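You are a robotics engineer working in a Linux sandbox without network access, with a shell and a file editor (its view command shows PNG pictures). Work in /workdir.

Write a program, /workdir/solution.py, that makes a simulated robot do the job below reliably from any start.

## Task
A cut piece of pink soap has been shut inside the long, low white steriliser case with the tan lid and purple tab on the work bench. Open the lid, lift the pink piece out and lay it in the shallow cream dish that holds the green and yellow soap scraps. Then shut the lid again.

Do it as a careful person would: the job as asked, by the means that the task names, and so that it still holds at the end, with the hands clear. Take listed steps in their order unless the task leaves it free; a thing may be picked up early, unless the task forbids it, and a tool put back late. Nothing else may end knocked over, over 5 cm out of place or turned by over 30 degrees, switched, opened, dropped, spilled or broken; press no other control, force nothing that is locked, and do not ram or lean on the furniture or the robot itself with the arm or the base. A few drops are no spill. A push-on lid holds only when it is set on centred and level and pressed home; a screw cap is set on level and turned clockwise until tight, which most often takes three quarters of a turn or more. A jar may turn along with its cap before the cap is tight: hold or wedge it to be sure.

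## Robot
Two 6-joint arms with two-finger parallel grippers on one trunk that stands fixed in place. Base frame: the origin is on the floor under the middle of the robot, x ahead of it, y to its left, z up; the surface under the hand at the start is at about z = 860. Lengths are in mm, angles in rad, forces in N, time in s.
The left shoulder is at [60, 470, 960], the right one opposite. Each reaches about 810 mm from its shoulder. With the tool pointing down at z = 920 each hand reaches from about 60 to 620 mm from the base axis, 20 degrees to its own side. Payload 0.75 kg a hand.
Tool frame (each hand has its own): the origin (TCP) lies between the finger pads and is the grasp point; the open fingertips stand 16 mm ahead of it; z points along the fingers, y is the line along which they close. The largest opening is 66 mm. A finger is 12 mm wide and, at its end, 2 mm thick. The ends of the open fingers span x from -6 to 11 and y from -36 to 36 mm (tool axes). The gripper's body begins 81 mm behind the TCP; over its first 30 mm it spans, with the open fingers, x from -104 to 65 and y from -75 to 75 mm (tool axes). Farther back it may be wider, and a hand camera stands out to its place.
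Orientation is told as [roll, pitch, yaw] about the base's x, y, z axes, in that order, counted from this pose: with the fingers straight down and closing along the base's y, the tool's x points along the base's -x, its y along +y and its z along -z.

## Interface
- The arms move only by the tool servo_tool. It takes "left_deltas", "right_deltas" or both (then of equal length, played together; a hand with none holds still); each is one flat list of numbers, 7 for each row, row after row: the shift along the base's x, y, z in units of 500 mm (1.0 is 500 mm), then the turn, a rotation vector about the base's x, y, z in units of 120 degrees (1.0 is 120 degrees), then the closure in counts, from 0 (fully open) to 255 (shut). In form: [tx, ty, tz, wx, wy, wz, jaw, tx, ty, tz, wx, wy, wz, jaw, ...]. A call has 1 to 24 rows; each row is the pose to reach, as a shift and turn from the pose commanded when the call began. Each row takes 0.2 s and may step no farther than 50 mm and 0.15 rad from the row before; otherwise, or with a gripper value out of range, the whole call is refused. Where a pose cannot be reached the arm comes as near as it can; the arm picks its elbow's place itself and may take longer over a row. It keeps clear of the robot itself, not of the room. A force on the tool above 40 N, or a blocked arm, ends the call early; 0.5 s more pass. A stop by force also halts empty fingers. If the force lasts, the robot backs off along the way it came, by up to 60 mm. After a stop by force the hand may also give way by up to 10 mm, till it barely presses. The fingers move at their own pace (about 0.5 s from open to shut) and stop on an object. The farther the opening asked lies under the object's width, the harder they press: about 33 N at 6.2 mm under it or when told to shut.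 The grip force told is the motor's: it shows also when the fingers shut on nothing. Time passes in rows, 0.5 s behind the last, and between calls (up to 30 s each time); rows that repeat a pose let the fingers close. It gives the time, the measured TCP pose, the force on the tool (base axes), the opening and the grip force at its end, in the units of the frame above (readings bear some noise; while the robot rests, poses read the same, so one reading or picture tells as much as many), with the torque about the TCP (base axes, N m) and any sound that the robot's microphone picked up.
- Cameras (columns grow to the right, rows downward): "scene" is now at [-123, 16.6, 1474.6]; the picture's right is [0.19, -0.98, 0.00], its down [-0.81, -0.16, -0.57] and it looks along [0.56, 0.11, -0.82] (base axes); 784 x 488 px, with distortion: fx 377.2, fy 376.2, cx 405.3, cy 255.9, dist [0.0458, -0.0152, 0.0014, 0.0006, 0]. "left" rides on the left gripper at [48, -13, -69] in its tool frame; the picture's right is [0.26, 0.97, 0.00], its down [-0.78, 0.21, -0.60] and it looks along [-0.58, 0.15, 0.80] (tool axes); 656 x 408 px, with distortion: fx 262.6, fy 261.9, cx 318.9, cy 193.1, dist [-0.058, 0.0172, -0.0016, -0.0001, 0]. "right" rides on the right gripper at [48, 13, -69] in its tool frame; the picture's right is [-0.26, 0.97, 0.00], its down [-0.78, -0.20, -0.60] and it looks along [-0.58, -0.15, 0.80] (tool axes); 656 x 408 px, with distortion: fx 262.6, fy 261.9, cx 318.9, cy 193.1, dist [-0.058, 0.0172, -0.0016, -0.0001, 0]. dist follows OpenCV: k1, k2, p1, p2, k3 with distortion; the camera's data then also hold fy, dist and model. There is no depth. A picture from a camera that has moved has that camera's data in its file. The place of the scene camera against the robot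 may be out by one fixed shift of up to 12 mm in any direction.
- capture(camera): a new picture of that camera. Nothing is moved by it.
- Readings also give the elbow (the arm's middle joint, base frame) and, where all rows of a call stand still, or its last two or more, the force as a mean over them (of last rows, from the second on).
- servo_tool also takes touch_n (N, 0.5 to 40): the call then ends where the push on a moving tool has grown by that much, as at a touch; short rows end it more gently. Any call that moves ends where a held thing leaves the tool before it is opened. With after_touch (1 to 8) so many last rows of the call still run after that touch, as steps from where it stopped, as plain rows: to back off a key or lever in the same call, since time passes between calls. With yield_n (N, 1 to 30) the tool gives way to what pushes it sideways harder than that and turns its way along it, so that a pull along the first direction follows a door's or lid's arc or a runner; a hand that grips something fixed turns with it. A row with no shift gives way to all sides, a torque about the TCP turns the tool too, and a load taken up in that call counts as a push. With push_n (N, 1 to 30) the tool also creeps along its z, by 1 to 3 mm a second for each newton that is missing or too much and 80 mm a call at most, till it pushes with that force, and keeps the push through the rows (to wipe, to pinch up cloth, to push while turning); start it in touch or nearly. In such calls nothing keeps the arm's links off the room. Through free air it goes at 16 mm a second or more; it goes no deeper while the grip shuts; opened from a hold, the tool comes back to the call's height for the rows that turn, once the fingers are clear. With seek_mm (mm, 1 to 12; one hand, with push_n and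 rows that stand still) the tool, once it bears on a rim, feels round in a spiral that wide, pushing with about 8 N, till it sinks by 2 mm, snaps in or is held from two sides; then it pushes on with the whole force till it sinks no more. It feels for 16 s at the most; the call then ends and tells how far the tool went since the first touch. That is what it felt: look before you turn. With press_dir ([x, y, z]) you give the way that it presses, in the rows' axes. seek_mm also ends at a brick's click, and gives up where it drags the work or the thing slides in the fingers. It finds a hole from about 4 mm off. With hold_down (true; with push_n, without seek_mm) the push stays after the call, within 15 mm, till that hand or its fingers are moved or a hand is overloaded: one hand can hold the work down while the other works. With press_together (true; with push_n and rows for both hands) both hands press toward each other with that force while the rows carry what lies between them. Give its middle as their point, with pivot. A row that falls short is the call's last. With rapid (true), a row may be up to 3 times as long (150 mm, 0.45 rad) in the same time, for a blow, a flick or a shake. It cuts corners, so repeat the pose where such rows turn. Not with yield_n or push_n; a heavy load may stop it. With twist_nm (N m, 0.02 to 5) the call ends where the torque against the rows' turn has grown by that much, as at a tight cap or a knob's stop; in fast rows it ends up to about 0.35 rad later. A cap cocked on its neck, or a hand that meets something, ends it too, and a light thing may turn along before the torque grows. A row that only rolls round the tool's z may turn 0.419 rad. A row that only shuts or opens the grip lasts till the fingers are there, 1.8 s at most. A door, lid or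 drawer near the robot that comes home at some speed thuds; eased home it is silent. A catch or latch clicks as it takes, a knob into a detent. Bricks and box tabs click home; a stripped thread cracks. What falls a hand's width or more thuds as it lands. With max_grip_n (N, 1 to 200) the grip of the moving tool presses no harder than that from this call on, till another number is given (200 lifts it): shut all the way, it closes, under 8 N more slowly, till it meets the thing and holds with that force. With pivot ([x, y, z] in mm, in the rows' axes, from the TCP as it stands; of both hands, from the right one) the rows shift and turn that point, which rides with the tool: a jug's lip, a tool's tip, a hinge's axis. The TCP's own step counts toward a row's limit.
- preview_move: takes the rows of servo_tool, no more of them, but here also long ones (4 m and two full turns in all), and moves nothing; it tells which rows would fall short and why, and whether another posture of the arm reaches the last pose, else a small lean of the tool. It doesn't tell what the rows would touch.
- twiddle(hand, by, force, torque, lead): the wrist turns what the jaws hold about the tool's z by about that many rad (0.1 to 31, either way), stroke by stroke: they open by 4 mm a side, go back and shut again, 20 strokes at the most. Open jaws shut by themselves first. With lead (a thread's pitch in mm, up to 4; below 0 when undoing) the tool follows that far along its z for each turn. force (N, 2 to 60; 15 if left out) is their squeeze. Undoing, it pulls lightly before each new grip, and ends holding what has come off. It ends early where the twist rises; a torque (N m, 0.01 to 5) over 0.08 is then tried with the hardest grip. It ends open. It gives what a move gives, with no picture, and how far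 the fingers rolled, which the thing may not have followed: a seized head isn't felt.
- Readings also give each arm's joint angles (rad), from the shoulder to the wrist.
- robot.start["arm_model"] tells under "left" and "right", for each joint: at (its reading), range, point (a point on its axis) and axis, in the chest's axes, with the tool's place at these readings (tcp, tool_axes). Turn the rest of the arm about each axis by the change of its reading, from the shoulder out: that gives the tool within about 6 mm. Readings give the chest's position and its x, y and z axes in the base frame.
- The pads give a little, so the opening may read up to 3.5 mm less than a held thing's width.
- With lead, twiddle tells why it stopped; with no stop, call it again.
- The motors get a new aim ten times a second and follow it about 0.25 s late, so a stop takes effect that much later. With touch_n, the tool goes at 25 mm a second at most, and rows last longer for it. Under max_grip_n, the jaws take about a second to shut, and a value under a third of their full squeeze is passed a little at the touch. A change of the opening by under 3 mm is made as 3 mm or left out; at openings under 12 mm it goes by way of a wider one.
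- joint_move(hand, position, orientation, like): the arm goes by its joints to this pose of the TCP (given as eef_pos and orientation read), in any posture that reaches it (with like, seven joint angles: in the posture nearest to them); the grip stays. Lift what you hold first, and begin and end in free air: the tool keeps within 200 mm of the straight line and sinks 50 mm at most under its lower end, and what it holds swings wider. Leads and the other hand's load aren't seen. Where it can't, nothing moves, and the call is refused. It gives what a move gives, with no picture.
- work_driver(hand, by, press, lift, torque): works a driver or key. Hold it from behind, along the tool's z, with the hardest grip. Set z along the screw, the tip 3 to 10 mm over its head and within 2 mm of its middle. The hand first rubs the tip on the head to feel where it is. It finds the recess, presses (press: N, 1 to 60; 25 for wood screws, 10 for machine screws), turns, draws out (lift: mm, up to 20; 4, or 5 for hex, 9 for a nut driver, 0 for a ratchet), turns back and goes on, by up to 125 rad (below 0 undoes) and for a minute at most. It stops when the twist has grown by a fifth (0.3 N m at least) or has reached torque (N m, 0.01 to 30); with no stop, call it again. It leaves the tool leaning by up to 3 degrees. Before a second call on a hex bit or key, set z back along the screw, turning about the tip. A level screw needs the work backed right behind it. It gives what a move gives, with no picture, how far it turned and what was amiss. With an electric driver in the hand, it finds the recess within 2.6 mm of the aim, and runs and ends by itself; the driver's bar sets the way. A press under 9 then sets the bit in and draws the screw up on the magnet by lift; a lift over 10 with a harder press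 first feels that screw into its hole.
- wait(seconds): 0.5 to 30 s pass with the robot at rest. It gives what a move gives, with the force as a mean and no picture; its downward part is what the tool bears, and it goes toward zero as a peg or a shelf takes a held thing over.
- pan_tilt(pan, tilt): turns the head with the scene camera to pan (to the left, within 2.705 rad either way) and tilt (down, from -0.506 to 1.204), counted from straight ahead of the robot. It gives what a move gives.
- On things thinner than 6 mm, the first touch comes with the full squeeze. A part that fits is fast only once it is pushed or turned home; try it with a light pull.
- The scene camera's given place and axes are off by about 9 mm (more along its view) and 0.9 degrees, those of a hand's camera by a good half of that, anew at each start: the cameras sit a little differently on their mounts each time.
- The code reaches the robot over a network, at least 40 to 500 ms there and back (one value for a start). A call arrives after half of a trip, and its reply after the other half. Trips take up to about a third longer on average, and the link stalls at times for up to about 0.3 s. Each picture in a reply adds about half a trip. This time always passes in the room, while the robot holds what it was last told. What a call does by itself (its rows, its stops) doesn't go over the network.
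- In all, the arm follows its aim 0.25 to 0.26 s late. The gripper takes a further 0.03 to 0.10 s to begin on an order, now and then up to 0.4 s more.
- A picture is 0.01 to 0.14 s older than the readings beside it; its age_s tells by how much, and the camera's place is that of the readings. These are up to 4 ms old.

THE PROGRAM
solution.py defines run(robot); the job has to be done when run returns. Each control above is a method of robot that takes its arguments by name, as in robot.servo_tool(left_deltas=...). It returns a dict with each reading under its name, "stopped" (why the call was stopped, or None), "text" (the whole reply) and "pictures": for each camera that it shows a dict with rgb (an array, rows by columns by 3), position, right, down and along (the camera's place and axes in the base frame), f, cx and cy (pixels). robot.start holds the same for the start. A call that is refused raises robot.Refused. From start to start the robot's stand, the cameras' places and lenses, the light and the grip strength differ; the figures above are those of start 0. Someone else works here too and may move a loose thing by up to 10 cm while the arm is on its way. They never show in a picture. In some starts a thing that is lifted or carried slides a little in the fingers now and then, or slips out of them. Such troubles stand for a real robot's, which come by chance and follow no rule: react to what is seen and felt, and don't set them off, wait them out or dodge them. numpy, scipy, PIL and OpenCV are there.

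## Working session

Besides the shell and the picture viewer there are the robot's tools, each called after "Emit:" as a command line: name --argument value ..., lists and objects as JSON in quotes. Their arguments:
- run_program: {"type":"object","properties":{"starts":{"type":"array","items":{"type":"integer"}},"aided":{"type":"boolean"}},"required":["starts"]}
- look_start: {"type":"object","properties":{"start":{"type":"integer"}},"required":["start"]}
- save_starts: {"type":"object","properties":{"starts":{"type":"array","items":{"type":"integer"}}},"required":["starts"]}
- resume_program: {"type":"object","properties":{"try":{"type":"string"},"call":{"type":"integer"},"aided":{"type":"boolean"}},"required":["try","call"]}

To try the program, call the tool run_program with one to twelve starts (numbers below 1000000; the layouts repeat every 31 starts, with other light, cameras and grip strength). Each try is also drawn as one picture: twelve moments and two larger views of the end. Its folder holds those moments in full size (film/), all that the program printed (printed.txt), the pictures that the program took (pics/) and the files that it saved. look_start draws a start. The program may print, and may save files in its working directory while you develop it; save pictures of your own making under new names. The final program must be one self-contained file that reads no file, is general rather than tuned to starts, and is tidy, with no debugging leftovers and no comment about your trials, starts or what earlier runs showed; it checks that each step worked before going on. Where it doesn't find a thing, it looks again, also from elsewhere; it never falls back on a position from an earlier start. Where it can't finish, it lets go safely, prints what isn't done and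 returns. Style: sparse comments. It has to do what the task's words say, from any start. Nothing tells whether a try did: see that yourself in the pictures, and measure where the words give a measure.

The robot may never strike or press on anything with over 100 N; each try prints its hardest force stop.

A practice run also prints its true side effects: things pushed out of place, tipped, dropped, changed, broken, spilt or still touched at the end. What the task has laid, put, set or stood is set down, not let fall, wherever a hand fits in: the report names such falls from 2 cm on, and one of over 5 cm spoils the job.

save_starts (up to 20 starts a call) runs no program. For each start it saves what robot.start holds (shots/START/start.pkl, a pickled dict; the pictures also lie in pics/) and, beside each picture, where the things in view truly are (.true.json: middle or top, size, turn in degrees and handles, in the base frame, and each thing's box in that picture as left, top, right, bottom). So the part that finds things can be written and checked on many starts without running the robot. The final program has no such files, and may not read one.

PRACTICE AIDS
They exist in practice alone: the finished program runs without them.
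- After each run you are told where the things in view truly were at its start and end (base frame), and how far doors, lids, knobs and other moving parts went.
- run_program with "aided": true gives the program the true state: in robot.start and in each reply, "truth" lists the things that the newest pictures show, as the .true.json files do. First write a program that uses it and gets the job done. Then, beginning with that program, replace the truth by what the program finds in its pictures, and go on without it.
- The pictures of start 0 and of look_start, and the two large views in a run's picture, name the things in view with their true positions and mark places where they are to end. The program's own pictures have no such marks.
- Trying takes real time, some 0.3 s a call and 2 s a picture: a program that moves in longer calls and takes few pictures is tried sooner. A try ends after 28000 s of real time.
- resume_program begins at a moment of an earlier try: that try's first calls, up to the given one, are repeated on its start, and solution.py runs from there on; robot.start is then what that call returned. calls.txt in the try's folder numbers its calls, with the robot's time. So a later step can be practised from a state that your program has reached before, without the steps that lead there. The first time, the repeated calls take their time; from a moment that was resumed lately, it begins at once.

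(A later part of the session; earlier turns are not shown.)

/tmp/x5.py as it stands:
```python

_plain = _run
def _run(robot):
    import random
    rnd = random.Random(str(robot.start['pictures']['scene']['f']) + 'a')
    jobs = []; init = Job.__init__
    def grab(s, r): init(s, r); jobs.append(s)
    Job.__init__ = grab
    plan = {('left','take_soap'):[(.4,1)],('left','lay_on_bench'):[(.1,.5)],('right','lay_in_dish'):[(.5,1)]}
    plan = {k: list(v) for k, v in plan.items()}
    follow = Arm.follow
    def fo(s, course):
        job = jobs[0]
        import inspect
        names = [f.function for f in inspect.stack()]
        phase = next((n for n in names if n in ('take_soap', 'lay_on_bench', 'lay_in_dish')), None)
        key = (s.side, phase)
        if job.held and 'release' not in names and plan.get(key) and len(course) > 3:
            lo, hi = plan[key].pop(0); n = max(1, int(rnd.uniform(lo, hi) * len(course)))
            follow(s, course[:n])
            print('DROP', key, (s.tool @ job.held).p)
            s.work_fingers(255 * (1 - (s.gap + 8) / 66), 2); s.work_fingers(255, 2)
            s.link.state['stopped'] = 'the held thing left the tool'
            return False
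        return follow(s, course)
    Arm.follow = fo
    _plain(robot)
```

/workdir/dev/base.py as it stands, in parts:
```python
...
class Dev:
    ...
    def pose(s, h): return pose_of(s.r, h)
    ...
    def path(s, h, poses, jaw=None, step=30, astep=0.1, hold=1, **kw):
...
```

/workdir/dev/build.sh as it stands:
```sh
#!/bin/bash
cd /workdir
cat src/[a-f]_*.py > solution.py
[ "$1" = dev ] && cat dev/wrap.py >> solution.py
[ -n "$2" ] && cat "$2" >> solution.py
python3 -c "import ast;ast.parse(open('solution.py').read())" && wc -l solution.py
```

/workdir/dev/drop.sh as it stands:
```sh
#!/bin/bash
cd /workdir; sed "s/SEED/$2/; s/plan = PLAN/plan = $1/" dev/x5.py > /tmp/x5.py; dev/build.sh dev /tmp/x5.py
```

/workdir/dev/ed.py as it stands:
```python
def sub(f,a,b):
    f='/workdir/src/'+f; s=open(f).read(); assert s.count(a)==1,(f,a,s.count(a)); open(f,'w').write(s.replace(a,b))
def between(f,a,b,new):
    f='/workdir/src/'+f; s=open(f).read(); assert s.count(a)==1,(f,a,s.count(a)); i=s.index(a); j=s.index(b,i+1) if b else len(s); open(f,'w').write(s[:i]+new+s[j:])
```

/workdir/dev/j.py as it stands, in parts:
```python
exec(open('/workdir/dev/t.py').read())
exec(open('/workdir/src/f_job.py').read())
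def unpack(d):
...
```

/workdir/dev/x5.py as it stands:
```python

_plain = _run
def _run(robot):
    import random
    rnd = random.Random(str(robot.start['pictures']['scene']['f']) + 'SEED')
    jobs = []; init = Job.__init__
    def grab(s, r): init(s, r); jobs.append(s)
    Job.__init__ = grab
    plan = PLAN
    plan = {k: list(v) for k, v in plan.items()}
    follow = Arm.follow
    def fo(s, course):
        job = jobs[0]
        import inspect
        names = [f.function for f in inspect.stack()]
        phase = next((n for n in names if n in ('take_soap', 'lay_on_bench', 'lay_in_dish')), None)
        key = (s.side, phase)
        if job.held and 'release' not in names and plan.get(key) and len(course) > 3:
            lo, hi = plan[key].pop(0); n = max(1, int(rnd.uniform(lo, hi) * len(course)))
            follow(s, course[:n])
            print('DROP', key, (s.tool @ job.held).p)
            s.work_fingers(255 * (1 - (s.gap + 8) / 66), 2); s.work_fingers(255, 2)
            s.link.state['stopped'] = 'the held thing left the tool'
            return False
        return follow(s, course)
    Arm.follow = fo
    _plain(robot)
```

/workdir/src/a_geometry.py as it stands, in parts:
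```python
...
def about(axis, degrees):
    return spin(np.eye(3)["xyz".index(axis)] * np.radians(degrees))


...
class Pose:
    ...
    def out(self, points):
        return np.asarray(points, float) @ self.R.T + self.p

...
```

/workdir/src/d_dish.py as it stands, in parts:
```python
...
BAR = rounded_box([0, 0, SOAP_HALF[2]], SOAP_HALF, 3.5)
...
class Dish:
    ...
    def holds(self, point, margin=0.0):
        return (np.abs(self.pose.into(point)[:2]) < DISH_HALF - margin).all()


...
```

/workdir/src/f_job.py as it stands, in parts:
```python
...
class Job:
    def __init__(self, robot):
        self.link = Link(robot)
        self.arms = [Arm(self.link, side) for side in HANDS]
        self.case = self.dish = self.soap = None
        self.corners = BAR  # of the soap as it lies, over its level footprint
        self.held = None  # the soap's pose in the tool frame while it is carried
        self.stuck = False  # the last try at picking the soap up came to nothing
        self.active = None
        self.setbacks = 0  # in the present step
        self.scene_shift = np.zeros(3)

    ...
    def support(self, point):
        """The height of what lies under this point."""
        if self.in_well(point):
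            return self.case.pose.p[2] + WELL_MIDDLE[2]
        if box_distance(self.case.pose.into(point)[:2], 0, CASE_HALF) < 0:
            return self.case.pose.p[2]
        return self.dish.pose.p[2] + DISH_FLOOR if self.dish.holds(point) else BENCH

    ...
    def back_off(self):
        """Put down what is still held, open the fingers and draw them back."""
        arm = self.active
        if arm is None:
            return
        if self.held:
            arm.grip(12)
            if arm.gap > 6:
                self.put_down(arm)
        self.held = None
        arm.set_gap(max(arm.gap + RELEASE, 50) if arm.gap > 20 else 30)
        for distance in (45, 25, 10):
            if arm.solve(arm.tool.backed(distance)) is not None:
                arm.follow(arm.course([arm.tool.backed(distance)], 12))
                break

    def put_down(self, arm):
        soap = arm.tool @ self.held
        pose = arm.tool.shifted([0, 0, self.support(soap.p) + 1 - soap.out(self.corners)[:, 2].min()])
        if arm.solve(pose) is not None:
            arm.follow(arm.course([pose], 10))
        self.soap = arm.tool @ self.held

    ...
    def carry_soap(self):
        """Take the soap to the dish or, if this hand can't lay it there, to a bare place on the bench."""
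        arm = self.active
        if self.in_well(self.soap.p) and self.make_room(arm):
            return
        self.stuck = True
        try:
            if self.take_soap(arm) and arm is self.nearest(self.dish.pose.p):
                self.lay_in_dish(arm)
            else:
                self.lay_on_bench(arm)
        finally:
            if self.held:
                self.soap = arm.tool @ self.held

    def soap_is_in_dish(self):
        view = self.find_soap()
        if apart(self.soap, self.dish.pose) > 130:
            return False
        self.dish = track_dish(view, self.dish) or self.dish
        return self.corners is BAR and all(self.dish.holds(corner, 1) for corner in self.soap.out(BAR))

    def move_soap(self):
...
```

Emit:
run_program --starts '[34,35,36,137,1038,5039]'

```text
start 34: the program ran to its end; ended at 178 s after 89 calls; force stops 0; side effects: none; picture: runs/022_start34/film.png
truly, at the start (base frame, mm): uv steriliser lid middle [430.0, 100.0, 939.0], turned to -0.0 degrees (shut 0.0, open 105.0); soap scrap dish middle [370.0, -170.0, 867.0], turned 90.0 degrees; uv steriliser start button middle [357.0, 25.0, 934.0], slid to -0.0 (shut 0.0, open 3.0); uv steriliser box middle [416.0, 100.0, 897.0], turned -90.0 degrees; spent battery box middle [550.0, -440.0, 882.0], turned -94.0 degrees; uv steriliser box cord middle [530.0, 75.0, 877.0]; soap scrap middle [367.0, -220.0, 868.0], turned -85.0 degrees; reading glasses middle [550.0, 300.0, 868.0], turned 98.0 degrees; soap scrap middle [370.0, -170.0, 868.0], turned -93.0 degrees; link bracelet middle [610.0, 165.0, 865.0], turned 90.0 degrees; battery middle [540.0, -255.0, 867.0], turned 95.0 degrees; ultrasonic cleaner start button middle [675.0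, 302.0, 980.0], slid to -0.0 (shut 0.0, open 3.0); furred tap aerator middle [625.0, 230.0, 866.0], turned 90.0 degrees
truly, at the end (base frame, mm): uv steriliser lid middle [430.0, 100.0, 939.0], turned to -0.0 degrees (shut 0.0, open 105.0); soap scrap middle [371.0, -123.0, 868.0], turned 90.0 degrees; soap scrap dish middle [370.0, -170.0, 867.0], turned 90.0 degrees; soap scrap middle [367.0, -220.0, 868.0], turned -85.0 degrees; soap scrap middle [370.0, -170.0, 868.0], turned -93.0 degrees; spent battery box middle [550.0, -440.0, 882.0], turned -94.0 degrees; nine-volt battery middle [550.0, 460.0, 868.0], turned -100.0 degrees; reading glasses middle [550.0, 300.0, 868.0], turned 98.0 degrees; battery middle [540.0, -255.0, 867.0], turned 95.0 degrees; smoke detector test button middle [559.0, 609.0, 896.0], slid to -0.0 (shut 0.0, open 3.0); uv steriliser box middle [416.0, 100.0, 897.0], turned -90.0 degrees; smoke detector middle [588.0, 604.0, 878.0], turned -100.0 degrees; smoke detector battery flap middle [608.0, 600.0, 899.0], turned to -0.0 degrees (shut 0.0, open 110.0); ultrasonic cleaner start button middle [675.0, 302.0, 980.0], slid to -0.0 (shut 0.0, open 3.0); bench inner right top drawer middle [425.0, -390.0, 706.0], slid to 0.0 (shut 0.0, open 347.0); uv steriliser start button middle [357.0, 25.0, 934.0], slid to -0.0 (shut 0.0, open 3.0)
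truly, parts that move: uv steriliser lid turns from 0 (shut) to 105 (open) degrees: -0 at the start, -0 to 84.7 on the way, -0 at the end; uv steriliser start button slides from 0 (shut) to 3 (open) mm: -0 at the start, -0 to -0 on the way, -0 at the end; ultrasonic cleaner start button slides from 0 (shut) to 3 (open) mm: -0 at the start, -0 to -0 on the way, -0 at the end; smoke detector test button slides from 0 (shut) to 3 (open) mm: -0 at the start, -0 to -0 on the way, -0 at the end; smoke detector battery flap turns from 0 (shut) to 110 (open) degrees: -0 at the start, -0 to -0 on the way, -0 at the end; bench inner right top drawer slides from 0 (shut) to 347 (open) mm: 0 at the start, 0 to 0 on the way, 0 at the end; bench inner left top drawer slides from 0 (shut) to 347 (open) mm: 0 at the start, 0 to 0 on the way, 0 at the end; bench inner left second drawer slides from 0 (shut) to 347 (open) mm: 0 at the start, 0 to 0 on the way, 0 at the end

start 35: the program ran to its end; ended at 187 s after 99 calls; force stops 0; side effects: none; picture: runs/022_start35/film.png
truly, at the start (base frame, mm): uv steriliser lid middle [430.0, 50.0, 939.0], turned to -0.0 degrees (shut 0.0, open 105.0); soap scrap dish middle [370.0, -220.0, 867.0], turned 90.0 degrees; uv steriliser start button middle [357.0, -25.0, 934.0], slid to -0.0 (shut 0.0, open 3.0); uv steriliser box middle [416.0, 50.0, 897.0], turned -90.0 degrees; soap scrap middle [370.0, -220.0, 868.0], turned -93.0 degrees; soap scrap middle [367.0, -270.0, 868.0], turned -85.0 degrees; uv steriliser box cord middle [530.0, 25.0, 877.0]; rechargeable battery middle [570.0, -150.0, 870.0], turned -177.0 degrees; rechargeable battery middle [570.0, -105.0, 870.0], turned -174.0 degrees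; battery tray middle [570.0, -150.0, 868.0], turned -90.0 degrees; rechargeable battery middle [570.0, -195.0, 870.0], turned -180.0 degrees; reading glasses middle [550.0, 250.0, 868.0], turned 98.0 degrees; battery middle [540.0, -305.0, 867.0], turned 95.0 degrees; link bracelet middle [610.0, 115.0, 865.0], turned 90.0 degrees
truly, at the end (base frame, mm): uv steriliser lid middle [429.0, 50.0, 939.0], turned to -0.0 degrees (shut 0.0, open 105.0); soap scrap middle [376.0, -172.0, 868.0], turned 90.0 degrees; soap scrap dish middle [370.0, -220.0, 867.0], turned 90.0 degrees; soap scrap middle [367.0, -270.0, 868.0], turned -85.0 degrees; soap scrap middle [370.0, -220.0, 868.0], turned -93.0 degrees; nine-volt battery middle [550.0, 410.0, 868.0], turned -100.0 degrees; spent battery box middle [550.0, -490.0, 882.0], turned -94.0 degrees; battery middle [540.0, -305.0, 867.0], turned 95.0 degrees; smoke detector test button middle [559.0, 559.0, 896.0], slid to -0.0 (shut 0.0, open 3.0); reading glasses middle [550.0, 250.0, 868.0], turned 98.0 degrees; smoke detector middle [588.0, 554.0, 878.0], turned -100.0 degrees; smoke detector battery flap middle [608.0, 550.0, 899.0], turned to -0.0 degrees (shut 0.0, open 110.0); bench inner right top drawer middle [425.0, -440.0, 706.0], slid to 0.0 (shut 0.0, open 347.0); rechargeable battery middle [570.0, -195.0, 870.0], turned -180.0 degrees; uv steriliser start button middle [356.0, -24.0, 934.0], slid to -0.0 (shut 0.0, open 3.0)
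truly, parts that move: uv steriliser lid turns from 0 (shut) to 105 (open) degrees: -0 at the start, -0 to 78.7 on the way, -0 at the end; uv steriliser start button slides from 0 (shut) to 3 (open) mm: -0 at the start, -0 to -0 on the way, -0 at the end; smoke detector test button slides from 0 (shut) to 3 (open) mm: -0 at the start, -0 to -0 on the way, -0 at the end; smoke detector battery flap turns from 0 (shut) to 110 (open) degrees: -0 at the start, -0 to -0 on the way, -0 at the end; bench inner right top drawer slides from 0 (shut) to 347 (open) mm: 0 at the start, 0 to 0 on the way, 0 at the end; bench far left top drawer slides from 0 (shut) to 347 (open) mm: 0 at the start, 0 to 0 on the way, 0 at the end; ultrasonic cleaner start button slides from 0 (shut) to 3 (open) mm: -0 at the start, -0 to -0 on the way, -0 at the end; bench inner left top drawer slides from 0 (shut) to 347 (open) mm: 0 at the start, 0 to 0 on the way, 0 at the end

start 36: the program ran to its end; ended at 174 s after 92 calls; force stops 0; side effects: none; picture: runs/022_start36/film.png
truly, at the start (base frame, mm): uv steriliser lid middle [480.0, 100.0, 939.0], turned to -0.0 degrees (shut 0.0, open 105.0); soap scrap dish middle [420.0, -170.0, 867.0], turned 90.0 degrees; uv steriliser start button middle [407.0, 25.0, 934.0], slid to -0.0 (shut 0.0, open 3.0); uv steriliser box middle [466.0, 100.0, 897.0], turned -90.0 degrees; soap scrap middle [420.0, -170.0, 868.0], turned -93.0 degrees; soap scrap middle [417.0, -220.0, 868.0], turned -85.0 degrees; uv steriliser box cord middle [580.0, 75.0, 877.0]; reading glasses middle [600.0, 300.0, 868.0], turned 98.0 degrees; rechargeable battery middle [620.0, -100.0, 870.0], turned -177.0 degrees; rechargeable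 battery middle [620.0, -55.0, 870.0], turned -174.0 degrees; battery tray middle [620.0, -100.0, 868.0], turned -90.0 degrees; rechargeable battery middle [620.0, -145.0, 870.0], turned -180.0 degrees
truly, at the end (base frame, mm): uv steriliser lid middle [479.0, 100.0, 939.0], turned to -0.0 degrees (shut 0.0, open 105.0); soap scrap middle [425.0, -126.0, 868.0], turned 89.0 degrees; soap scrap dish middle [420.0, -170.0, 867.0], turned 90.0 degrees; soap scrap middle [417.0, -220.0, 868.0], turned -85.0 degrees; soap scrap middle [420.0, -170.0, 868.0], turned -93.0 degrees; spent battery box middle [600.0, -440.0, 882.0], turned -94.0 degrees; nine-volt battery middle [600.0, 460.0, 868.0], turned -100.0 degrees; reading glasses middle [600.0, 300.0, 868.0], turned 98.0 degrees; uv steriliser box middle [466.0, 100.0, 897.0], turned -90.0 degrees; battery middle [590.0, -255.0, 867.0], turned 95.0 degrees; smoke detector test button middle [609.0, 609.0, 896.0], slid to -0.0 (shut 0.0, open 3.0)
truly, parts that move: uv steriliser lid turns from 0 (shut) to 105 (open) degrees: -0 at the start, -0 to 78.6 on the way, -0 at the end; uv steriliser start button slides from 0 (shut) to 3 (open) mm: -0 at the start, -0 to -0 on the way, -0 at the end; smoke detector test button slides from 0 (shut) to 3 (open) mm: -0 at the start, -0 to -0 on the way, -0 at the end; ultrasonic cleaner start button slides from 0 (shut) to 3 (open) mm: -0 at the start, -0 to -0 on the way, -0 at the end; bench inner left top drawer slides from 0 (shut) to 347 (open) mm: 0 at the start, 0 to 0 on the way, 0 at the end; bench inner right top drawer slides from 0 (shut) to 347 (open) mm: 0 at the start, 0 to 0 on the way, 0 at the end; battery test button slides from 0 (shut) to 3 (open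) mm: -0 at the start, -0 to -0 on the way, -0 at the end; bench inner left second drawer slides from 0 (shut) to 347 (open) mm: 0 at the start, 0 to 0 on the way, 0 at the end

start 137: the program ran to its end; ended at 195 s after 88 calls; force stops 0; side effects: none; picture: runs/022_start137/film.png
truly, at the start (base frame, mm): uv steriliser lid middle [430.0, 50.0, 939.0], turned to -0.0 degrees (shut 0.0, open 105.0); soap scrap dish middle [370.0, -220.0, 867.0], turned 90.0 degrees; uv steriliser start button middle [357.0, -25.0, 934.0], slid to -0.0 (shut 0.0, open 3.0); uv steriliser box middle [416.0, 50.0, 897.0], turned -90.0 degrees; soap scrap middle [370.0, -220.0, 868.0], turned -93.0 degrees; soap scrap middle [367.0, -270.0, 868.0], turned -85.0 degrees; uv steriliser box cord middle [530.0, 25.0, 877.0]; rechargeable battery middle [570.0, -105.0, 870.0], turned -174.0 degrees; rechargeable battery middle [570.0, -150.0, 870.0], turned -177.0 degrees; battery tray middle [570.0, -150.0, 868.0], turned -90.0 degrees; rechargeable battery middle [570.0, -195.0, 870.0], turned -180.0 degrees; reading glasses middle [550.0, 250.0, 868.0], turned 98.0 degrees; link bracelet middle [610.0, 115.0, 865.0], turned 90.0 degrees; battery middle [540.0, -305.0, 867.0], turned 95.0 degrees; baby soother middle [610.0, -15.0, 878.0], turned 110.0 degrees
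truly, at the end (base frame, mm): uv steriliser lid middle [430.0, 49.0, 939.0], turned to -0.0 degrees (shut 0.0, open 105.0); soap scrap middle [374.0, -175.0, 868.0], turned 90.0 degrees; soap scrap dish middle [370.0, -220.0, 867.0], turned 90.0 degrees; soap scrap middle [367.0, -270.0, 868.0], turned -85.0 degrees; soap scrap middle [370.0, -220.0, 868.0], turned -93.0 degrees; nine-volt battery middle [550.0, 410.0, 868.0], turned -100.0 degrees; spent battery box middle [550.0, -490.0, 882.0], turned -94.0 degrees; smoke detector test button middle [559.0, 559.0, 896.0], slid to -0.0 (shut 0.0, open 3.0); battery middle [540.0, -305.0, 867.0], turned 95.0 degrees; reading glasses middle [550.0, 250.0, 868.0], turned 98.0 degrees; smoke detector middle [588.0, 554.0, 878.0], turned -100.0 degrees; smoke detector battery flap middle [608.0, 550.0, 899.0], turned to -0.0 degrees (shut 0.0, open 110.0); bench inner right top drawer middle [425.0, -440.0, 706.0], slid to 0.0 (shut 0.0, open 347.0); uv steriliser start button middle [358.0, -26.0, 934.0], slid to -0.0 (shut 0.0, open 3.0); rechargeable battery middle [570.0, -195.0, 870.0], turned -180.0 degrees; ultrasonic cleaner start button middle [675.0, 252.0, 980.0], slid to -0.0 (shut 0.0, open 3.0)
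truly, parts that move: uv steriliser lid turns from 0 (shut) to 105 (open) degrees: -0 at the start, -0 to 79.7 on the way, -0 at the end; uv steriliser start button slides from 0 (shut) to 3 (open) mm: -0 at the start, -0 to -0 on the way, -0 at the end; smoke detector battery flap turns from 0 (shut) to 110 (open) degrees: -0 at the start, -0 to -0 on the way, -0 at the end; bench inner right top drawer slides from 0 (shut) to 347 (open) mm: 0 at the start, 0 to 0 on the way, 0 at the end; bench far left top drawer slides from 0 (shut) to 347 (open) mm: 0 at the start, 0 to 0 on the way, 0 at the end; smoke detector test button slides from 0 (shut) to 3 (open) mm: -0 at the start, -0 to -0 on the way, -0 at the end; ultrasonic cleaner start button slides from 0 (shut) to 3 (open) mm: -0 at the start, -0 to -0 on the way, -0 at the end; bench inner left top drawer slides from 0 (shut) to 347 (open) mm: 0 at the start, 0 to 0 on the way, 0 at the end

start 1038: the program ran to its end; ended at 184 s after 93 calls; force stops 0; side effects: none; picture: runs/022_start1038/film.png
truly, at the start (base frame, mm): uv steriliser lid middle [430.0, 100.0, 939.0], turned to -0.0 degrees (shut 0.0, open 105.0); soap scrap dish middle [370.0, -170.0, 867.0], turned 90.0 degrees; uv steriliser start button middle [357.0, 25.0, 934.0], slid to -0.0 (shut 0.0, open 3.0); uv steriliser box middle [416.0, 100.0, 897.0], turned -90.0 degrees; spent battery box middle [550.0, -440.0, 882.0], turned -94.0 degrees; soap scrap middle [367.0, -220.0, 868.0], turned -85.0 degrees; uv steriliser box cord middle [530.0, 75.0, 877.0]; soap scrap middle [370.0, -170.0, 868.0], turned -93.0 degrees; battery middle [540.0, -255.0, 867.0], turned 95.0 degrees; reading glasses middle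 [550.0, 300.0, 868.0], turned 98.0 degrees
truly, at the end (base frame, mm): uv steriliser lid middle [428.0, 100.0, 939.0], turned to -0.0 degrees (shut 0.0, open 105.0); soap scrap middle [371.0, -123.0, 868.0], turned 90.0 degrees; soap scrap dish middle [370.0, -170.0, 867.0], turned 90.0 degrees; soap scrap middle [367.0, -220.0, 868.0], turned -85.0 degrees; nine-volt battery middle [550.0, 460.0, 868.0], turned -100.0 degrees; soap scrap middle [370.0, -170.0, 868.0], turned -93.0 degrees; spent battery box middle [550.0, -440.0, 882.0], turned -94.0 degrees; reading glasses middle [550.0, 300.0, 868.0], turned 98.0 degrees; smoke detector test button middle [559.0, 609.0, 896.0], slid to -0.0 (shut 0.0, open 3.0); battery middle [540.0, -255.0, 867.0], turned 95.0 degrees; uv steriliser box middle [415.0, 100.0, 897.0], turned -90.0 degrees; smoke detector middle [588.0, 604.0, 878.0], turned -100.0 degrees; ultrasonic cleaner start button middle [675.0, 302.0, 980.0], slid to -0.0 (shut 0.0, open 3.0); smoke detector battery flap middle [608.0, 600.0, 899.0], turned to -0.0 degrees (shut 0.0, open 110.0); uv steriliser start button middle [356.0, 25.0, 934.0], slid to -0.0 (shut 0.0, open 3.0); bench inner right top drawer middle [425.0, -390.0, 706.0], slid to 0.0 (shut 0.0, open 347.0)
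truly, parts that move: uv steriliser lid turns from 0 (shut) to 105 (open) degrees: -0 at the start, -0 to 86.3 on the way, -0 at the end; uv steriliser start button slides from 0 (shut) to 3 (open) mm: -0 at the start, -0 to -0 on the way, -0 at the end; smoke detector test button slides from 0 (shut) to 3 (open) mm: -0 at the start, -0 to -0 on the way, -0 at the end; smoke detector battery flap turns from 0 (shut) to 110 (open) degrees: -0 at the start, -0 to -0 on the way, -0 at the end; ultrasonic cleaner start button slides from 0 (shut) to 3 (open) mm: -0 at the start, -0 to -0 on the way, -0 at the end; bench inner right top drawer slides from 0 (shut) to 347 (open) mm: 0 at the start, 0 to 0 on the way, 0 at the end; bench inner left top drawer slides from 0 (shut) to 347 (open) mm: 0 at the start, 0 to 0 on the way, 0 at the end; bench inner left second drawer slides from 0 (shut) to 347 (open) mm: 0 at the start, 0 to 0 on the way, 0 at the end

start 5039: the program ran to its end; ended at 184 s after 92 calls; force stops 0; side effects: none; picture: runs/022_start5039/film.png
truly, at the start (base frame, mm): uv steriliser lid middle [480.0, 100.0, 939.0], turned to -0.0 degrees (shut 0.0, open 105.0); soap scrap dish middle [420.0, -170.0, 867.0], turned 90.0 degrees; uv steriliser start button middle [407.0, 25.0, 934.0], slid to -0.0 (shut 0.0, open 3.0); uv steriliser box middle [466.0, 100.0, 897.0], turned -90.0 degrees; soap scrap middle [417.0, -220.0, 868.0], turned -85.0 degrees; uv steriliser box cord middle [580.0, 75.0, 877.0]; spent battery box middle [600.0, -440.0, 882.0], turned -94.0 degrees; reading glasses middle [600.0, 300.0, 868.0], turned 98.0 degrees; soap scrap middle [420.0, -170.0, 868.0], turned -93.0 degrees
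truly, at the end (base frame, mm): uv steriliser lid middle [479.0, 100.0, 939.0], turned to -0.0 degrees (shut 0.0, open 105.0); soap scrap middle [426.0, -121.0, 868.0], turned 89.0 degrees; soap scrap dish middle [422.0, -169.0, 867.0], turned 90.0 degrees; soap scrap middle [419.0, -219.0, 868.0], turned -85.0 degrees; soap scrap middle [422.0, -169.0, 868.0], turned -93.0 degrees; spent battery box middle [600.0, -440.0, 882.0], turned -94.0 degrees; nine-volt battery middle [600.0, 460.0, 868.0], turned -100.0 degrees; reading glasses middle [600.0, 300.0, 868.0], turned 98.0 degrees; uv steriliser box middle [465.0, 100.0, 897.0], turned -90.0 degrees; battery middle [590.0, -255.0, 867.0], turned 95.0 degrees; smoke detector test button middle [609.0, 609.0, 896.0], slid to -0.0 (shut 0.0, open 3.0)
truly, parts that move: uv steriliser lid turns from 0 (shut) to 105 (open) degrees: -0 at the start, -0 to 80.9 on the way, -0 at the end; uv steriliser start button slides from 0 (shut) to 3 (open) mm: -0 at the start, -0 to -0 on the way, -0 at the end; smoke detector test button slides from 0 (shut) to 3 (open) mm: -0 at the start, -0 to -0 on the way, -0 at the end; ultrasonic cleaner start button slides from 0 (shut) to 3 (open) mm: -0 at the start, -0 to -0 on the way, -0 at the end; bench inner left top drawer slides from 0 (shut) to 347 (open) mm: 0 at the start, 0 to 0 on the way, 0 at the end; bench inner left second drawer slides from 0 (shut) to 347 (open) mm: 0 at the start, 0 to 0 on the way, 0 at the end; bench inner right top drawer slides from 0 (shut) to 347 (open) mm: 0 at the start, 0 to 0 on the way, 0 at the end; battery test button slides from 0 (shut) to 3 (open) mm: -0 at the start, -0 to -0 on the way, -0 at the end
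```

```bash
cd /workdir && ls runs | tail -8 && wc -l solution.py && for r in runs/022*; do echo $r; head -5 $r/printed.txt; done
```

```text
021_start22
021_start23
022_start1038
022_start137
022_start34
022_start35
022_start36
022_start5039
1534 solution.py
runs/022_start1038
runs/022_start137
runs/022_start34
runs/022_start35
runs/022_start36
runs/022_start5039
```

View /workdir/runs/022_start5039/film.png

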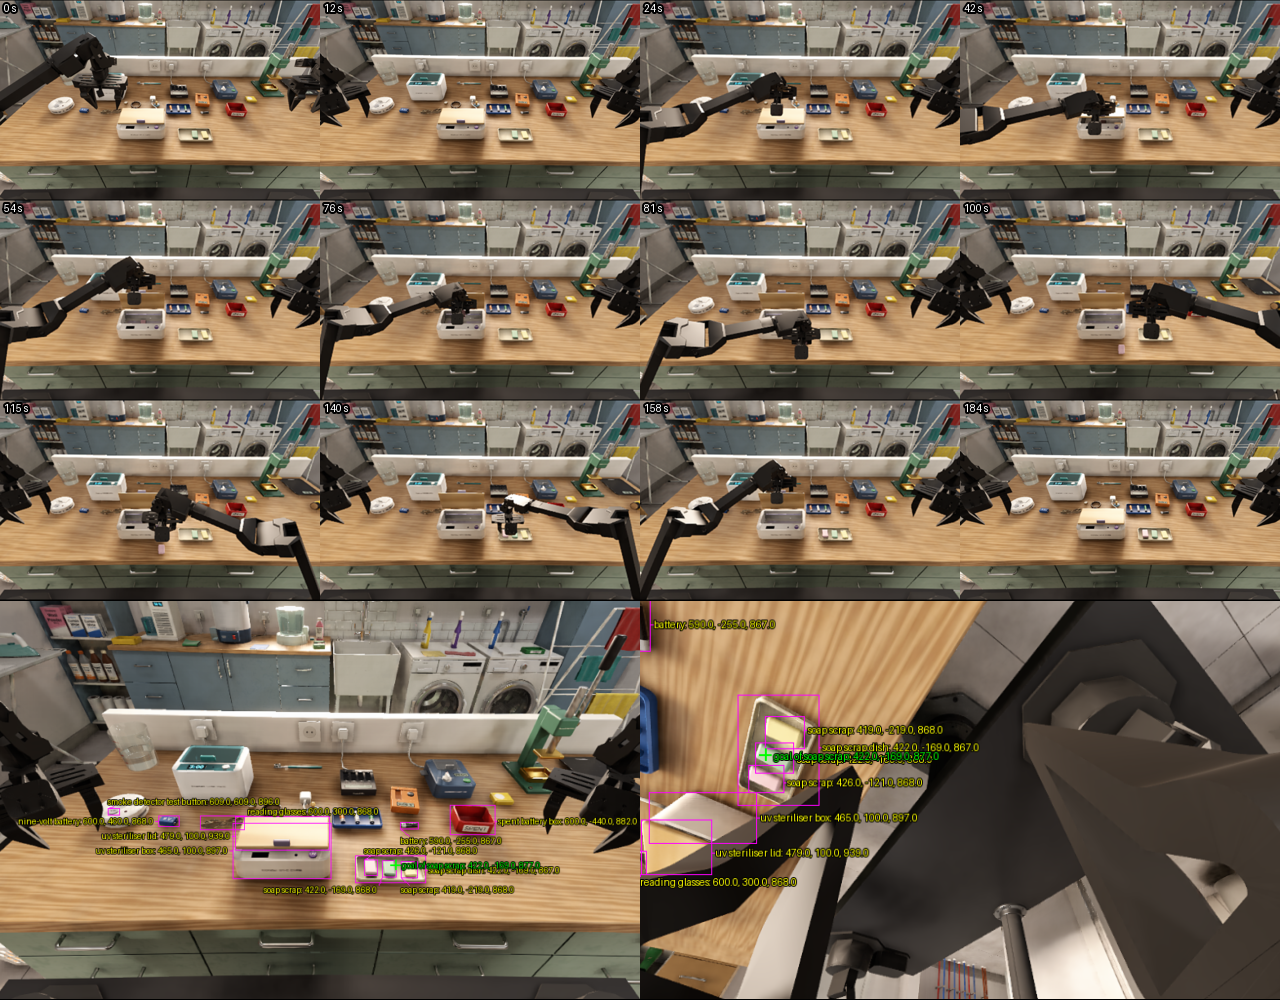

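```bash
cd /workdir && dev/drop.sh "{('left','take_soap'):[(.4,1)],('left','lay_on_bench'):[(.1,.5)],('right','lay_in_dish'):[(.5,1)]}" a
```

```text
1561 solution.py
```

Emit:
run_program --starts '[19,21,22,23]' --aided true

```text
start 19: the program ran to its end; ended at 406 s after 165 calls; force stops 0; side effects: none; picture: runs/023_start19/film.png
truly, at the start (base frame, mm): uv steriliser lid middle [430.0, 50.0, 939.0], turned to -0.0 degrees (shut 0.0, open 105.0); soap scrap dish middle [370.0, -220.0, 867.0], turned 90.0 degrees; uv steriliser start button middle [357.0, -25.0, 934.0], slid to -0.0 (shut 0.0, open 3.0); uv steriliser box middle [416.0, 50.0, 897.0], turned -90.0 degrees; soap scrap middle [370.0, -220.0, 868.0], turned -93.0 degrees; soap scrap middle [367.0, -270.0, 868.0], turned -85.0 degrees; uv steriliser box cord middle [530.0, 25.0, 877.0]; rechargeable battery middle [570.0, -105.0, 870.0], turned -174.0 degrees; rechargeable battery middle [570.0, -150.0, 870.0], turned -177.0 degrees; battery tray middle [570.0, -150.0, 868.0], turned -90.0 degrees; reading glasses middle [550.0, 250.0, 868.0], turned 98.0 degrees; rechargeable battery middle [570.0, -195.0, 870.0], turned -180.0 degrees; battery middle [540.0, -305.0, 867.0], turned 95.0 degrees
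truly, at the end (base frame, mm): uv steriliser lid middle [428.0, 50.0, 939.0], turned to -0.0 degrees (shut 0.0, open 105.0); soap scrap middle [371.0, -171.0, 868.0], turned -90.0 degrees; soap scrap dish middle [370.0, -220.0, 867.0], turned 90.0 degrees; soap scrap middle [367.0, -270.0, 868.0], turned -85.0 degrees; soap scrap middle [370.0, -220.0, 868.0], turned -93.0 degrees; nine-volt battery middle [550.0, 410.0, 868.0], turned -100.0 degrees; spent battery box middle [550.0, -490.0, 882.0], turned -94.0 degrees; smoke detector test button middle [559.0, 559.0, 896.0], slid to -0.0 (shut 0.0, open 3.0); battery middle [540.0, -305.0, 867.0], turned 95.0 degrees; reading glasses middle [550.0, 250.0, 868.0], turned 98.0 degrees; smoke detector middle [588.0, 554.0, 878.0], turned -100.0 degrees; smoke detector battery flap middle [608.0, 550.0, 899.0], turned to -0.0 degrees (shut 0.0, open 110.0); uv steriliser start button middle [356.0, -26.0, 934.0], slid to -0.0 (shut 0.0, open 3.0); bench inner right top drawer middle [425.0, -440.0, 706.0], slid to 0.0 (shut 0.0, open 347.0)
truly, parts that move: uv steriliser lid turns from 0 (shut) to 105 (open) degrees: -0 at the start, -0 to 101 on the way, -0 at the end; uv steriliser start button slides from 0 (shut) to 3 (open) mm: -0 at the start, -0 to -0 on the way, -0 at the end; smoke detector test button slides from 0 (shut) to 3 (open) mm: -0 at the start, -0 to -0 on the way, -0 at the end; smoke detector battery flap turns from 0 (shut) to 110 (open) degrees: -0 at the start, -0 to -0 on the way, -0 at the end; bench inner right top drawer slides from 0 (shut) to 347 (open) mm: 0 at the start, 0 to 0 on the way, 0 at the end; bench far left top drawer slides from 0 (shut) to 347 (open) mm: 0 at the start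, 0 to 0 on the way, 0 at the end; ultrasonic cleaner start button slides from 0 (shut) to 3 (open) mm: -0 at the start, -0 to -0 on the way, -0 at the end; bench inner left top drawer slides from 0 (shut) to 347 (open) mm: 0 at the start, 0 to 0 on the way, 0 at the end
DROP ('left', 'take_soap') [430.5  50.1 919.4]
While trying to lay the pink soap in the dish: the left arm was stopped: the held thing left the tool
DROP ('left', 'lay_on_bench') [409.3  40.3 957. ]
While trying to lay the pink soap in the dish: the left arm was stopped: the held thing left the tool
DROP ('right', 'lay_in_dish') [324.  -82.2 962. ]
While trying to lay the pink soap in the dish: the right arm was stopped: the held thing left the tool

start 21: the program ran to its end; ended at 372 s after 150 calls; force stops 0; side effects: none; picture: runs/023_start21/film.png
truly, at the start (base frame, mm): uv steriliser lid middle [480.0, 100.0, 939.0], turned to -0.0 degrees (shut 0.0, open 105.0); soap scrap dish middle [420.0, -170.0, 867.0], turned 90.0 degrees; uv steriliser start button middle [407.0, 25.0, 934.0], slid to -0.0 (shut 0.0, open 3.0); uv steriliser box middle [466.0, 100.0, 897.0], turned -90.0 degrees; soap scrap middle [417.0, -220.0, 868.0], turned -85.0 degrees; uv steriliser box cord middle [580.0, 75.0, 877.0]; spent battery box middle [600.0, -440.0, 882.0], turned -94.0 degrees; reading glasses middle [600.0, 300.0, 868.0], turned 98.0 degrees; soap scrap middle [420.0, -170.0, 868.0], turned -93.0 degrees
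truly, at the end (base frame, mm): uv steriliser lid middle [480.0, 100.0, 939.0], turned to -0.0 degrees (shut 0.0, open 105.0); soap scrap middle [414.0, -106.0, 868.0], turned 91.0 degrees; soap scrap dish middle [420.0, -170.0, 867.0], turned 90.0 degrees; soap scrap middle [417.0, -220.0, 868.0], turned -85.0 degrees; soap scrap middle [420.0, -170.0, 868.0], turned -93.0 degrees; spent battery box middle [600.0, -440.0, 882.0], turned -94.0 degrees; nine-volt battery middle [600.0, 460.0, 868.0], turned -100.0 degrees; uv steriliser box middle [466.0, 100.0, 897.0], turned -90.0 degrees; reading glasses middle [600.0, 300.0, 868.0], turned 98.0 degrees; battery middle [590.0, -255.0, 867.0], turned 95.0 degrees; smoke detector test button middle [609.0, 609.0, 896.0], slid to -0.0 (shut 0.0, open 3.0)
truly, parts that move: uv steriliser lid turns from 0 (shut) to 105 (open) degrees: -0 at the start, -0 to 98.8 on the way, -0 at the end; uv steriliser start button slides from 0 (shut) to 3 (open) mm: -0 at the start, -0 to -0 on the way, -0 at the end; smoke detector test button slides from 0 (shut) to 3 (open) mm: -0 at the start, -0 to -0 on the way, -0 at the end; ultrasonic cleaner start button slides from 0 (shut) to 3 (open) mm: -0 at the start, -0 to -0 on the way, -0 at the end; bench inner left top drawer slides from 0 (shut) to 347 (open) mm: 0 at the start, 0 to 0 on the way, 0 at the end; ultrasonic cleaner lid turns from 0 (shut) to 105 (open) degrees: -0 at the start, -0 to -0 on the way, -0 at the end; bench inner left second drawer slides from 0 (shut) to 347 (open) mm: 0 at the start, 0 to 0 on the way, 0 at the end; bench inner right top drawer slides from 0 (shut) to 347 (open) mm: 0 at the start, 0 to 0 on the way, 0 at the end
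DROP ('left', 'take_soap') [487.9 100.7 939.7]
While trying to lay the pink soap in the dish: the left arm was stopped: the held thing left the tool
DROP ('left', 'lay_on_bench') [445.9  69.3 958.8]
While trying to lay the pink soap in the dish: the left arm was stopped: the held thing left the tool
DROP ('right', 'lay_in_dish') [ 406.  -104.4  902.2]
While trying to lay the pink soap in the dish: the right arm was stopped: the held thing left the tool

start 22: the program ran to its end; ended at 389 s after 166 calls; force stops 0; side effects: none; picture: runs/023_start22/film.png
truly, at the start (base frame, mm): uv steriliser lid middle [480.0, 100.0, 939.0], turned to -0.0 degrees (shut 0.0, open 105.0); soap scrap dish middle [420.0, -170.0, 867.0], turned 90.0 degrees; uv steriliser start button middle [407.0, 25.0, 934.0], slid to -0.0 (shut 0.0, open 3.0); uv steriliser box middle [466.0, 100.0, 897.0], turned -90.0 degrees; soap scrap middle [420.0, -170.0, 868.0], turned -93.0 degrees; soap scrap middle [417.0, -220.0, 868.0], turned -85.0 degrees; uv steriliser box cord middle [580.0, 75.0, 877.0]
truly, at the end (base frame, mm): uv steriliser lid middle [479.0, 100.0, 939.0], turned to -0.0 degrees (shut 0.0, open 105.0); soap scrap middle [423.0, -122.0, 868.0], turned 90.0 degrees; soap scrap dish middle [420.0, -170.0, 867.0], turned 90.0 degrees; soap scrap middle [417.0, -220.0, 868.0], turned -85.0 degrees; soap scrap middle [420.0, -170.0, 868.0], turned -93.0 degrees; nine-volt battery middle [600.0, 460.0, 868.0], turned -100.0 degrees; spent battery box middle [600.0, -440.0, 882.0], turned -94.0 degrees; reading glasses middle [600.0, 300.0, 868.0], turned 98.0 degrees; uv steriliser box middle [465.0, 100.0, 897.0], turned -90.0 degrees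; battery middle [590.0, -255.0, 867.0], turned 95.0 degrees; smoke detector test button middle [609.0, 609.0, 896.0], slid to -0.0 (shut 0.0, open 3.0)
truly, parts that move: uv steriliser lid turns from 0 (shut) to 105 (open) degrees: -0 at the start, -0 to 99.4 on the way, -0 at the end; uv steriliser start button slides from 0 (shut) to 3 (open) mm: -0 at the start, -0 to -0 on the way, -0 at the end; smoke detector test button slides from 0 (shut) to 3 (open) mm: -0 at the start, -0 to -0 on the way, -0 at the end; ultrasonic cleaner start button slides from 0 (shut) to 3 (open) mm: -0 at the start, -0 to -0 on the way, -0 at the end; bench inner left top drawer slides from 0 (shut) to 347 (open) mm: 0 at the start, 0 to 0 on the way, 0 at the end; ultrasonic cleaner lid turns from 0 (shut) to 105 (open) degrees: -0 at the start, -0 to -0 on the way, -0 at the end; bench inner left second drawer slides from 0 (shut) to 347 (open) mm: 0 at the start, 0 to 0 on the way, 0 at the end; bench inner right top drawer slides from 0 (shut) to 347 (open) mm: 0 at the start, 0 to 0 on the way, 0 at the end
DROP ('left', 'take_soap') [475.8  96.  932. ]
While trying to lay the pink soap in the dish: the left arm was stopped: the held thing left the tool
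DROP ('left', 'lay_on_bench') [407.6  51.2 968.7]
While trying to lay the pink soap in the dish: the left arm was stopped: the held thing left the tool
DROP ('right', 'lay_in_dish') [374.2 -72.2 958. ]
While trying to lay the pink soap in the dish: the right arm was stopped: the held thing left the tool

start 23: the program ran to its end; ended at 384 s after 151 calls; force stops 0; side effects: soap end was dropped, not set down; picture: runs/023_start23/film.png
truly, at the start (base frame, mm): uv steriliser lid middle [480.0, 100.0, 939.0], turned to -0.0 degrees (shut 0.0, open 105.0); soap scrap dish middle [420.0, -170.0, 867.0], turned 90.0 degrees; uv steriliser start button middle [407.0, 25.0, 934.0], slid to -0.0 (shut 0.0, open 3.0); uv steriliser box middle [466.0, 100.0, 897.0], turned -90.0 degrees; soap scrap middle [420.0, -170.0, 868.0], turned -93.0 degrees; soap scrap middle [417.0, -220.0, 868.0], turned -85.0 degrees; uv steriliser box cord middle [580.0, 75.0, 877.0]; reading glasses middle [600.0, 300.0, 868.0], turned 98.0 degrees; rechargeable battery middle [620.0, -100.0, 870.0], turned -177.0 degrees; rechargeable battery middle [620.0, -55.0, 870.0], turned -174.0 degrees; rechargeable battery middle [620.0, -145.0, 870.0], turned -180.0 degrees
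truly, at the end (base frame, mm): uv steriliser lid middle [479.0, 100.0, 939.0], turned to -0.0 degrees (shut 0.0, open 105.0); soap scrap middle [406.0, -168.0, 879.0], turned 177.0 degrees; soap scrap dish middle [420.0, -170.0, 867.0], turned 90.0 degrees; soap scrap middle [417.0, -220.0, 868.0], turned -85.0 degrees; soap scrap middle [421.0, -170.0, 868.0], turned -91.0 degrees; spent battery box middle [600.0, -440.0, 882.0], turned -94.0 degrees; nine-volt battery middle [600.0, 460.0, 868.0], turned -100.0 degrees; reading glasses middle [600.0, 300.0, 868.0], turned 98.0 degrees; uv steriliser box middle [466.0, 100.0, 897.0], turned -90.0 degrees; battery middle [590.0, -255.0, 867.0], turned 95.0 degrees; smoke detector test button middle [609.0, 609.0, 896.0], slid to -0.0 (shut 0.0, open 3.0)
truly, parts that move: uv steriliser lid turns from 0 (shut) to 105 (open) degrees: -0 at the start, -0 to 100.9 on the way, -0 at the end; uv steriliser start button slides from 0 (shut) to 3 (open) mm: -0 at the start, -0 to -0 on the way, -0 at the end; smoke detector test button slides from 0 (shut) to 3 (open) mm: -0 at the start, -0 to -0 on the way, -0 at the end; bench inner left top drawer slides from 0 (shut) to 347 (open) mm: 0 at the start, 0 to 0 on the way, 0 at the end; ultrasonic cleaner start button slides from 0 (shut) to 3 (open) mm: -0 at the start, -0 to -0 on the way, -0 at the end; ultrasonic cleaner lid turns from 0 (shut) to 105 (open) degrees: -0 at the start, -0 to -0 on the way, -0 at the end; bench inner right top drawer slides from 0 (shut) to 347 (open) mm: 0 at the start, 0 to 0 on the way, 0 at the end; battery test button slides from 0 (shut) to 3 (open) mm: -0 at the start, -0 to -0 on the way, -0 at the end
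DROP ('left', 'take_soap') [477.3  98.6 917.3]
While trying to lay the pink soap in the dish: the left arm was stopped: the held thing left the tool
DROP ('left', 'lay_on_bench') [424.8  58.4 959.1]
While trying to lay the pink soap in the dish: the left arm was stopped: the held thing left the tool
DROP ('right', 'lay_in_dish') [ 400.6 -164.1  955.9]
While trying to lay the pink soap in the dish: the right arm was stopped: the held thing left the tool
```

```bash
cd /workdir && python3 - <<'E'
import sys; sys.path.insert(0,'dev')
from ed import *
sub('f_job.py','''        self.stuck = False  # the last try at picking the soap up came to nothing
''','''        self.stuck = False  # the last try at picking the soap up came to nothing
        self.fell = False  # the soap got to where it lies by a fall
''')
sub('f_job.py','''            if arm.gap > 6:
                self.put_down(arm)
''','''            if arm.gap > 6:
                self.put_down(arm)
            self.fell = self.soap.p[2] - self.support(self.soap.p) > 15
''')
sub('f_job.py','''        self.stuck = True
        try:''','''        self.stuck, self.fell = True, False
        try:''')
sub('f_job.py','''        return self.corners is BAR and all(self.dish.holds(corner, 1) for corner in self.soap.out(BAR))
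''','''        inside = all(self.dish.holds(corner, 1) for corner in self.soap.out(BAR))
        return inside and self.corners is BAR and not self.fell
''')
E
cat > dev/x6.py <<'E'

_plain = _run
def _run(robot):
    import random
    rnd = random.Random(str(robot.start['pictures']['scene']['f']) + 'SEED')
    plan = PLAN
    count = {}
    def hook(name):
        old = getattr(Job, name)
        def new(s, *a, **k):
            count[name] = count.get(name, 0) + 1
            what = plan.get((name, count[name]))
            if what:
                ang, d = rnd.uniform(0, 6.283), rnd.uniform(40, 100)
                def moved(pose):
                    return Pose(pose.p + [d * np.cos(ang), d * np.sin(ang), 0], pose.R @ about('z', rnd.uniform(-15, 15)))
                if what == 'soap': s.soap = moved(s.soap)
                else: getattr(s, what).pose = moved(getattr(s, what).pose)
                print('BELIEF', name, what, round(d * np.cos(ang)), round(d * np.sin(ang)))
            return old(s, *a, **k)
        setattr(Job, name, new)
    for name in {n for n, _ in plan}: hook(name)
    _plain(robot)
E
cat > dev/belief.sh <<'E'
#!/bin/bash
cd /workdir; sed "s/SEED/$2/; s/plan = PLAN/plan = $1/" dev/x6.py > /tmp/x6.py; dev/build.sh dev /tmp/x6.py
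E
chmod +x dev/belief.sh; dev/belief.sh "{('open_lid',1):'case',('take_soap',2):'soap',('lay_in_dish',1):'dish',('shut_lid',1):'case'}" a
```

```text
1560 solution.py
```

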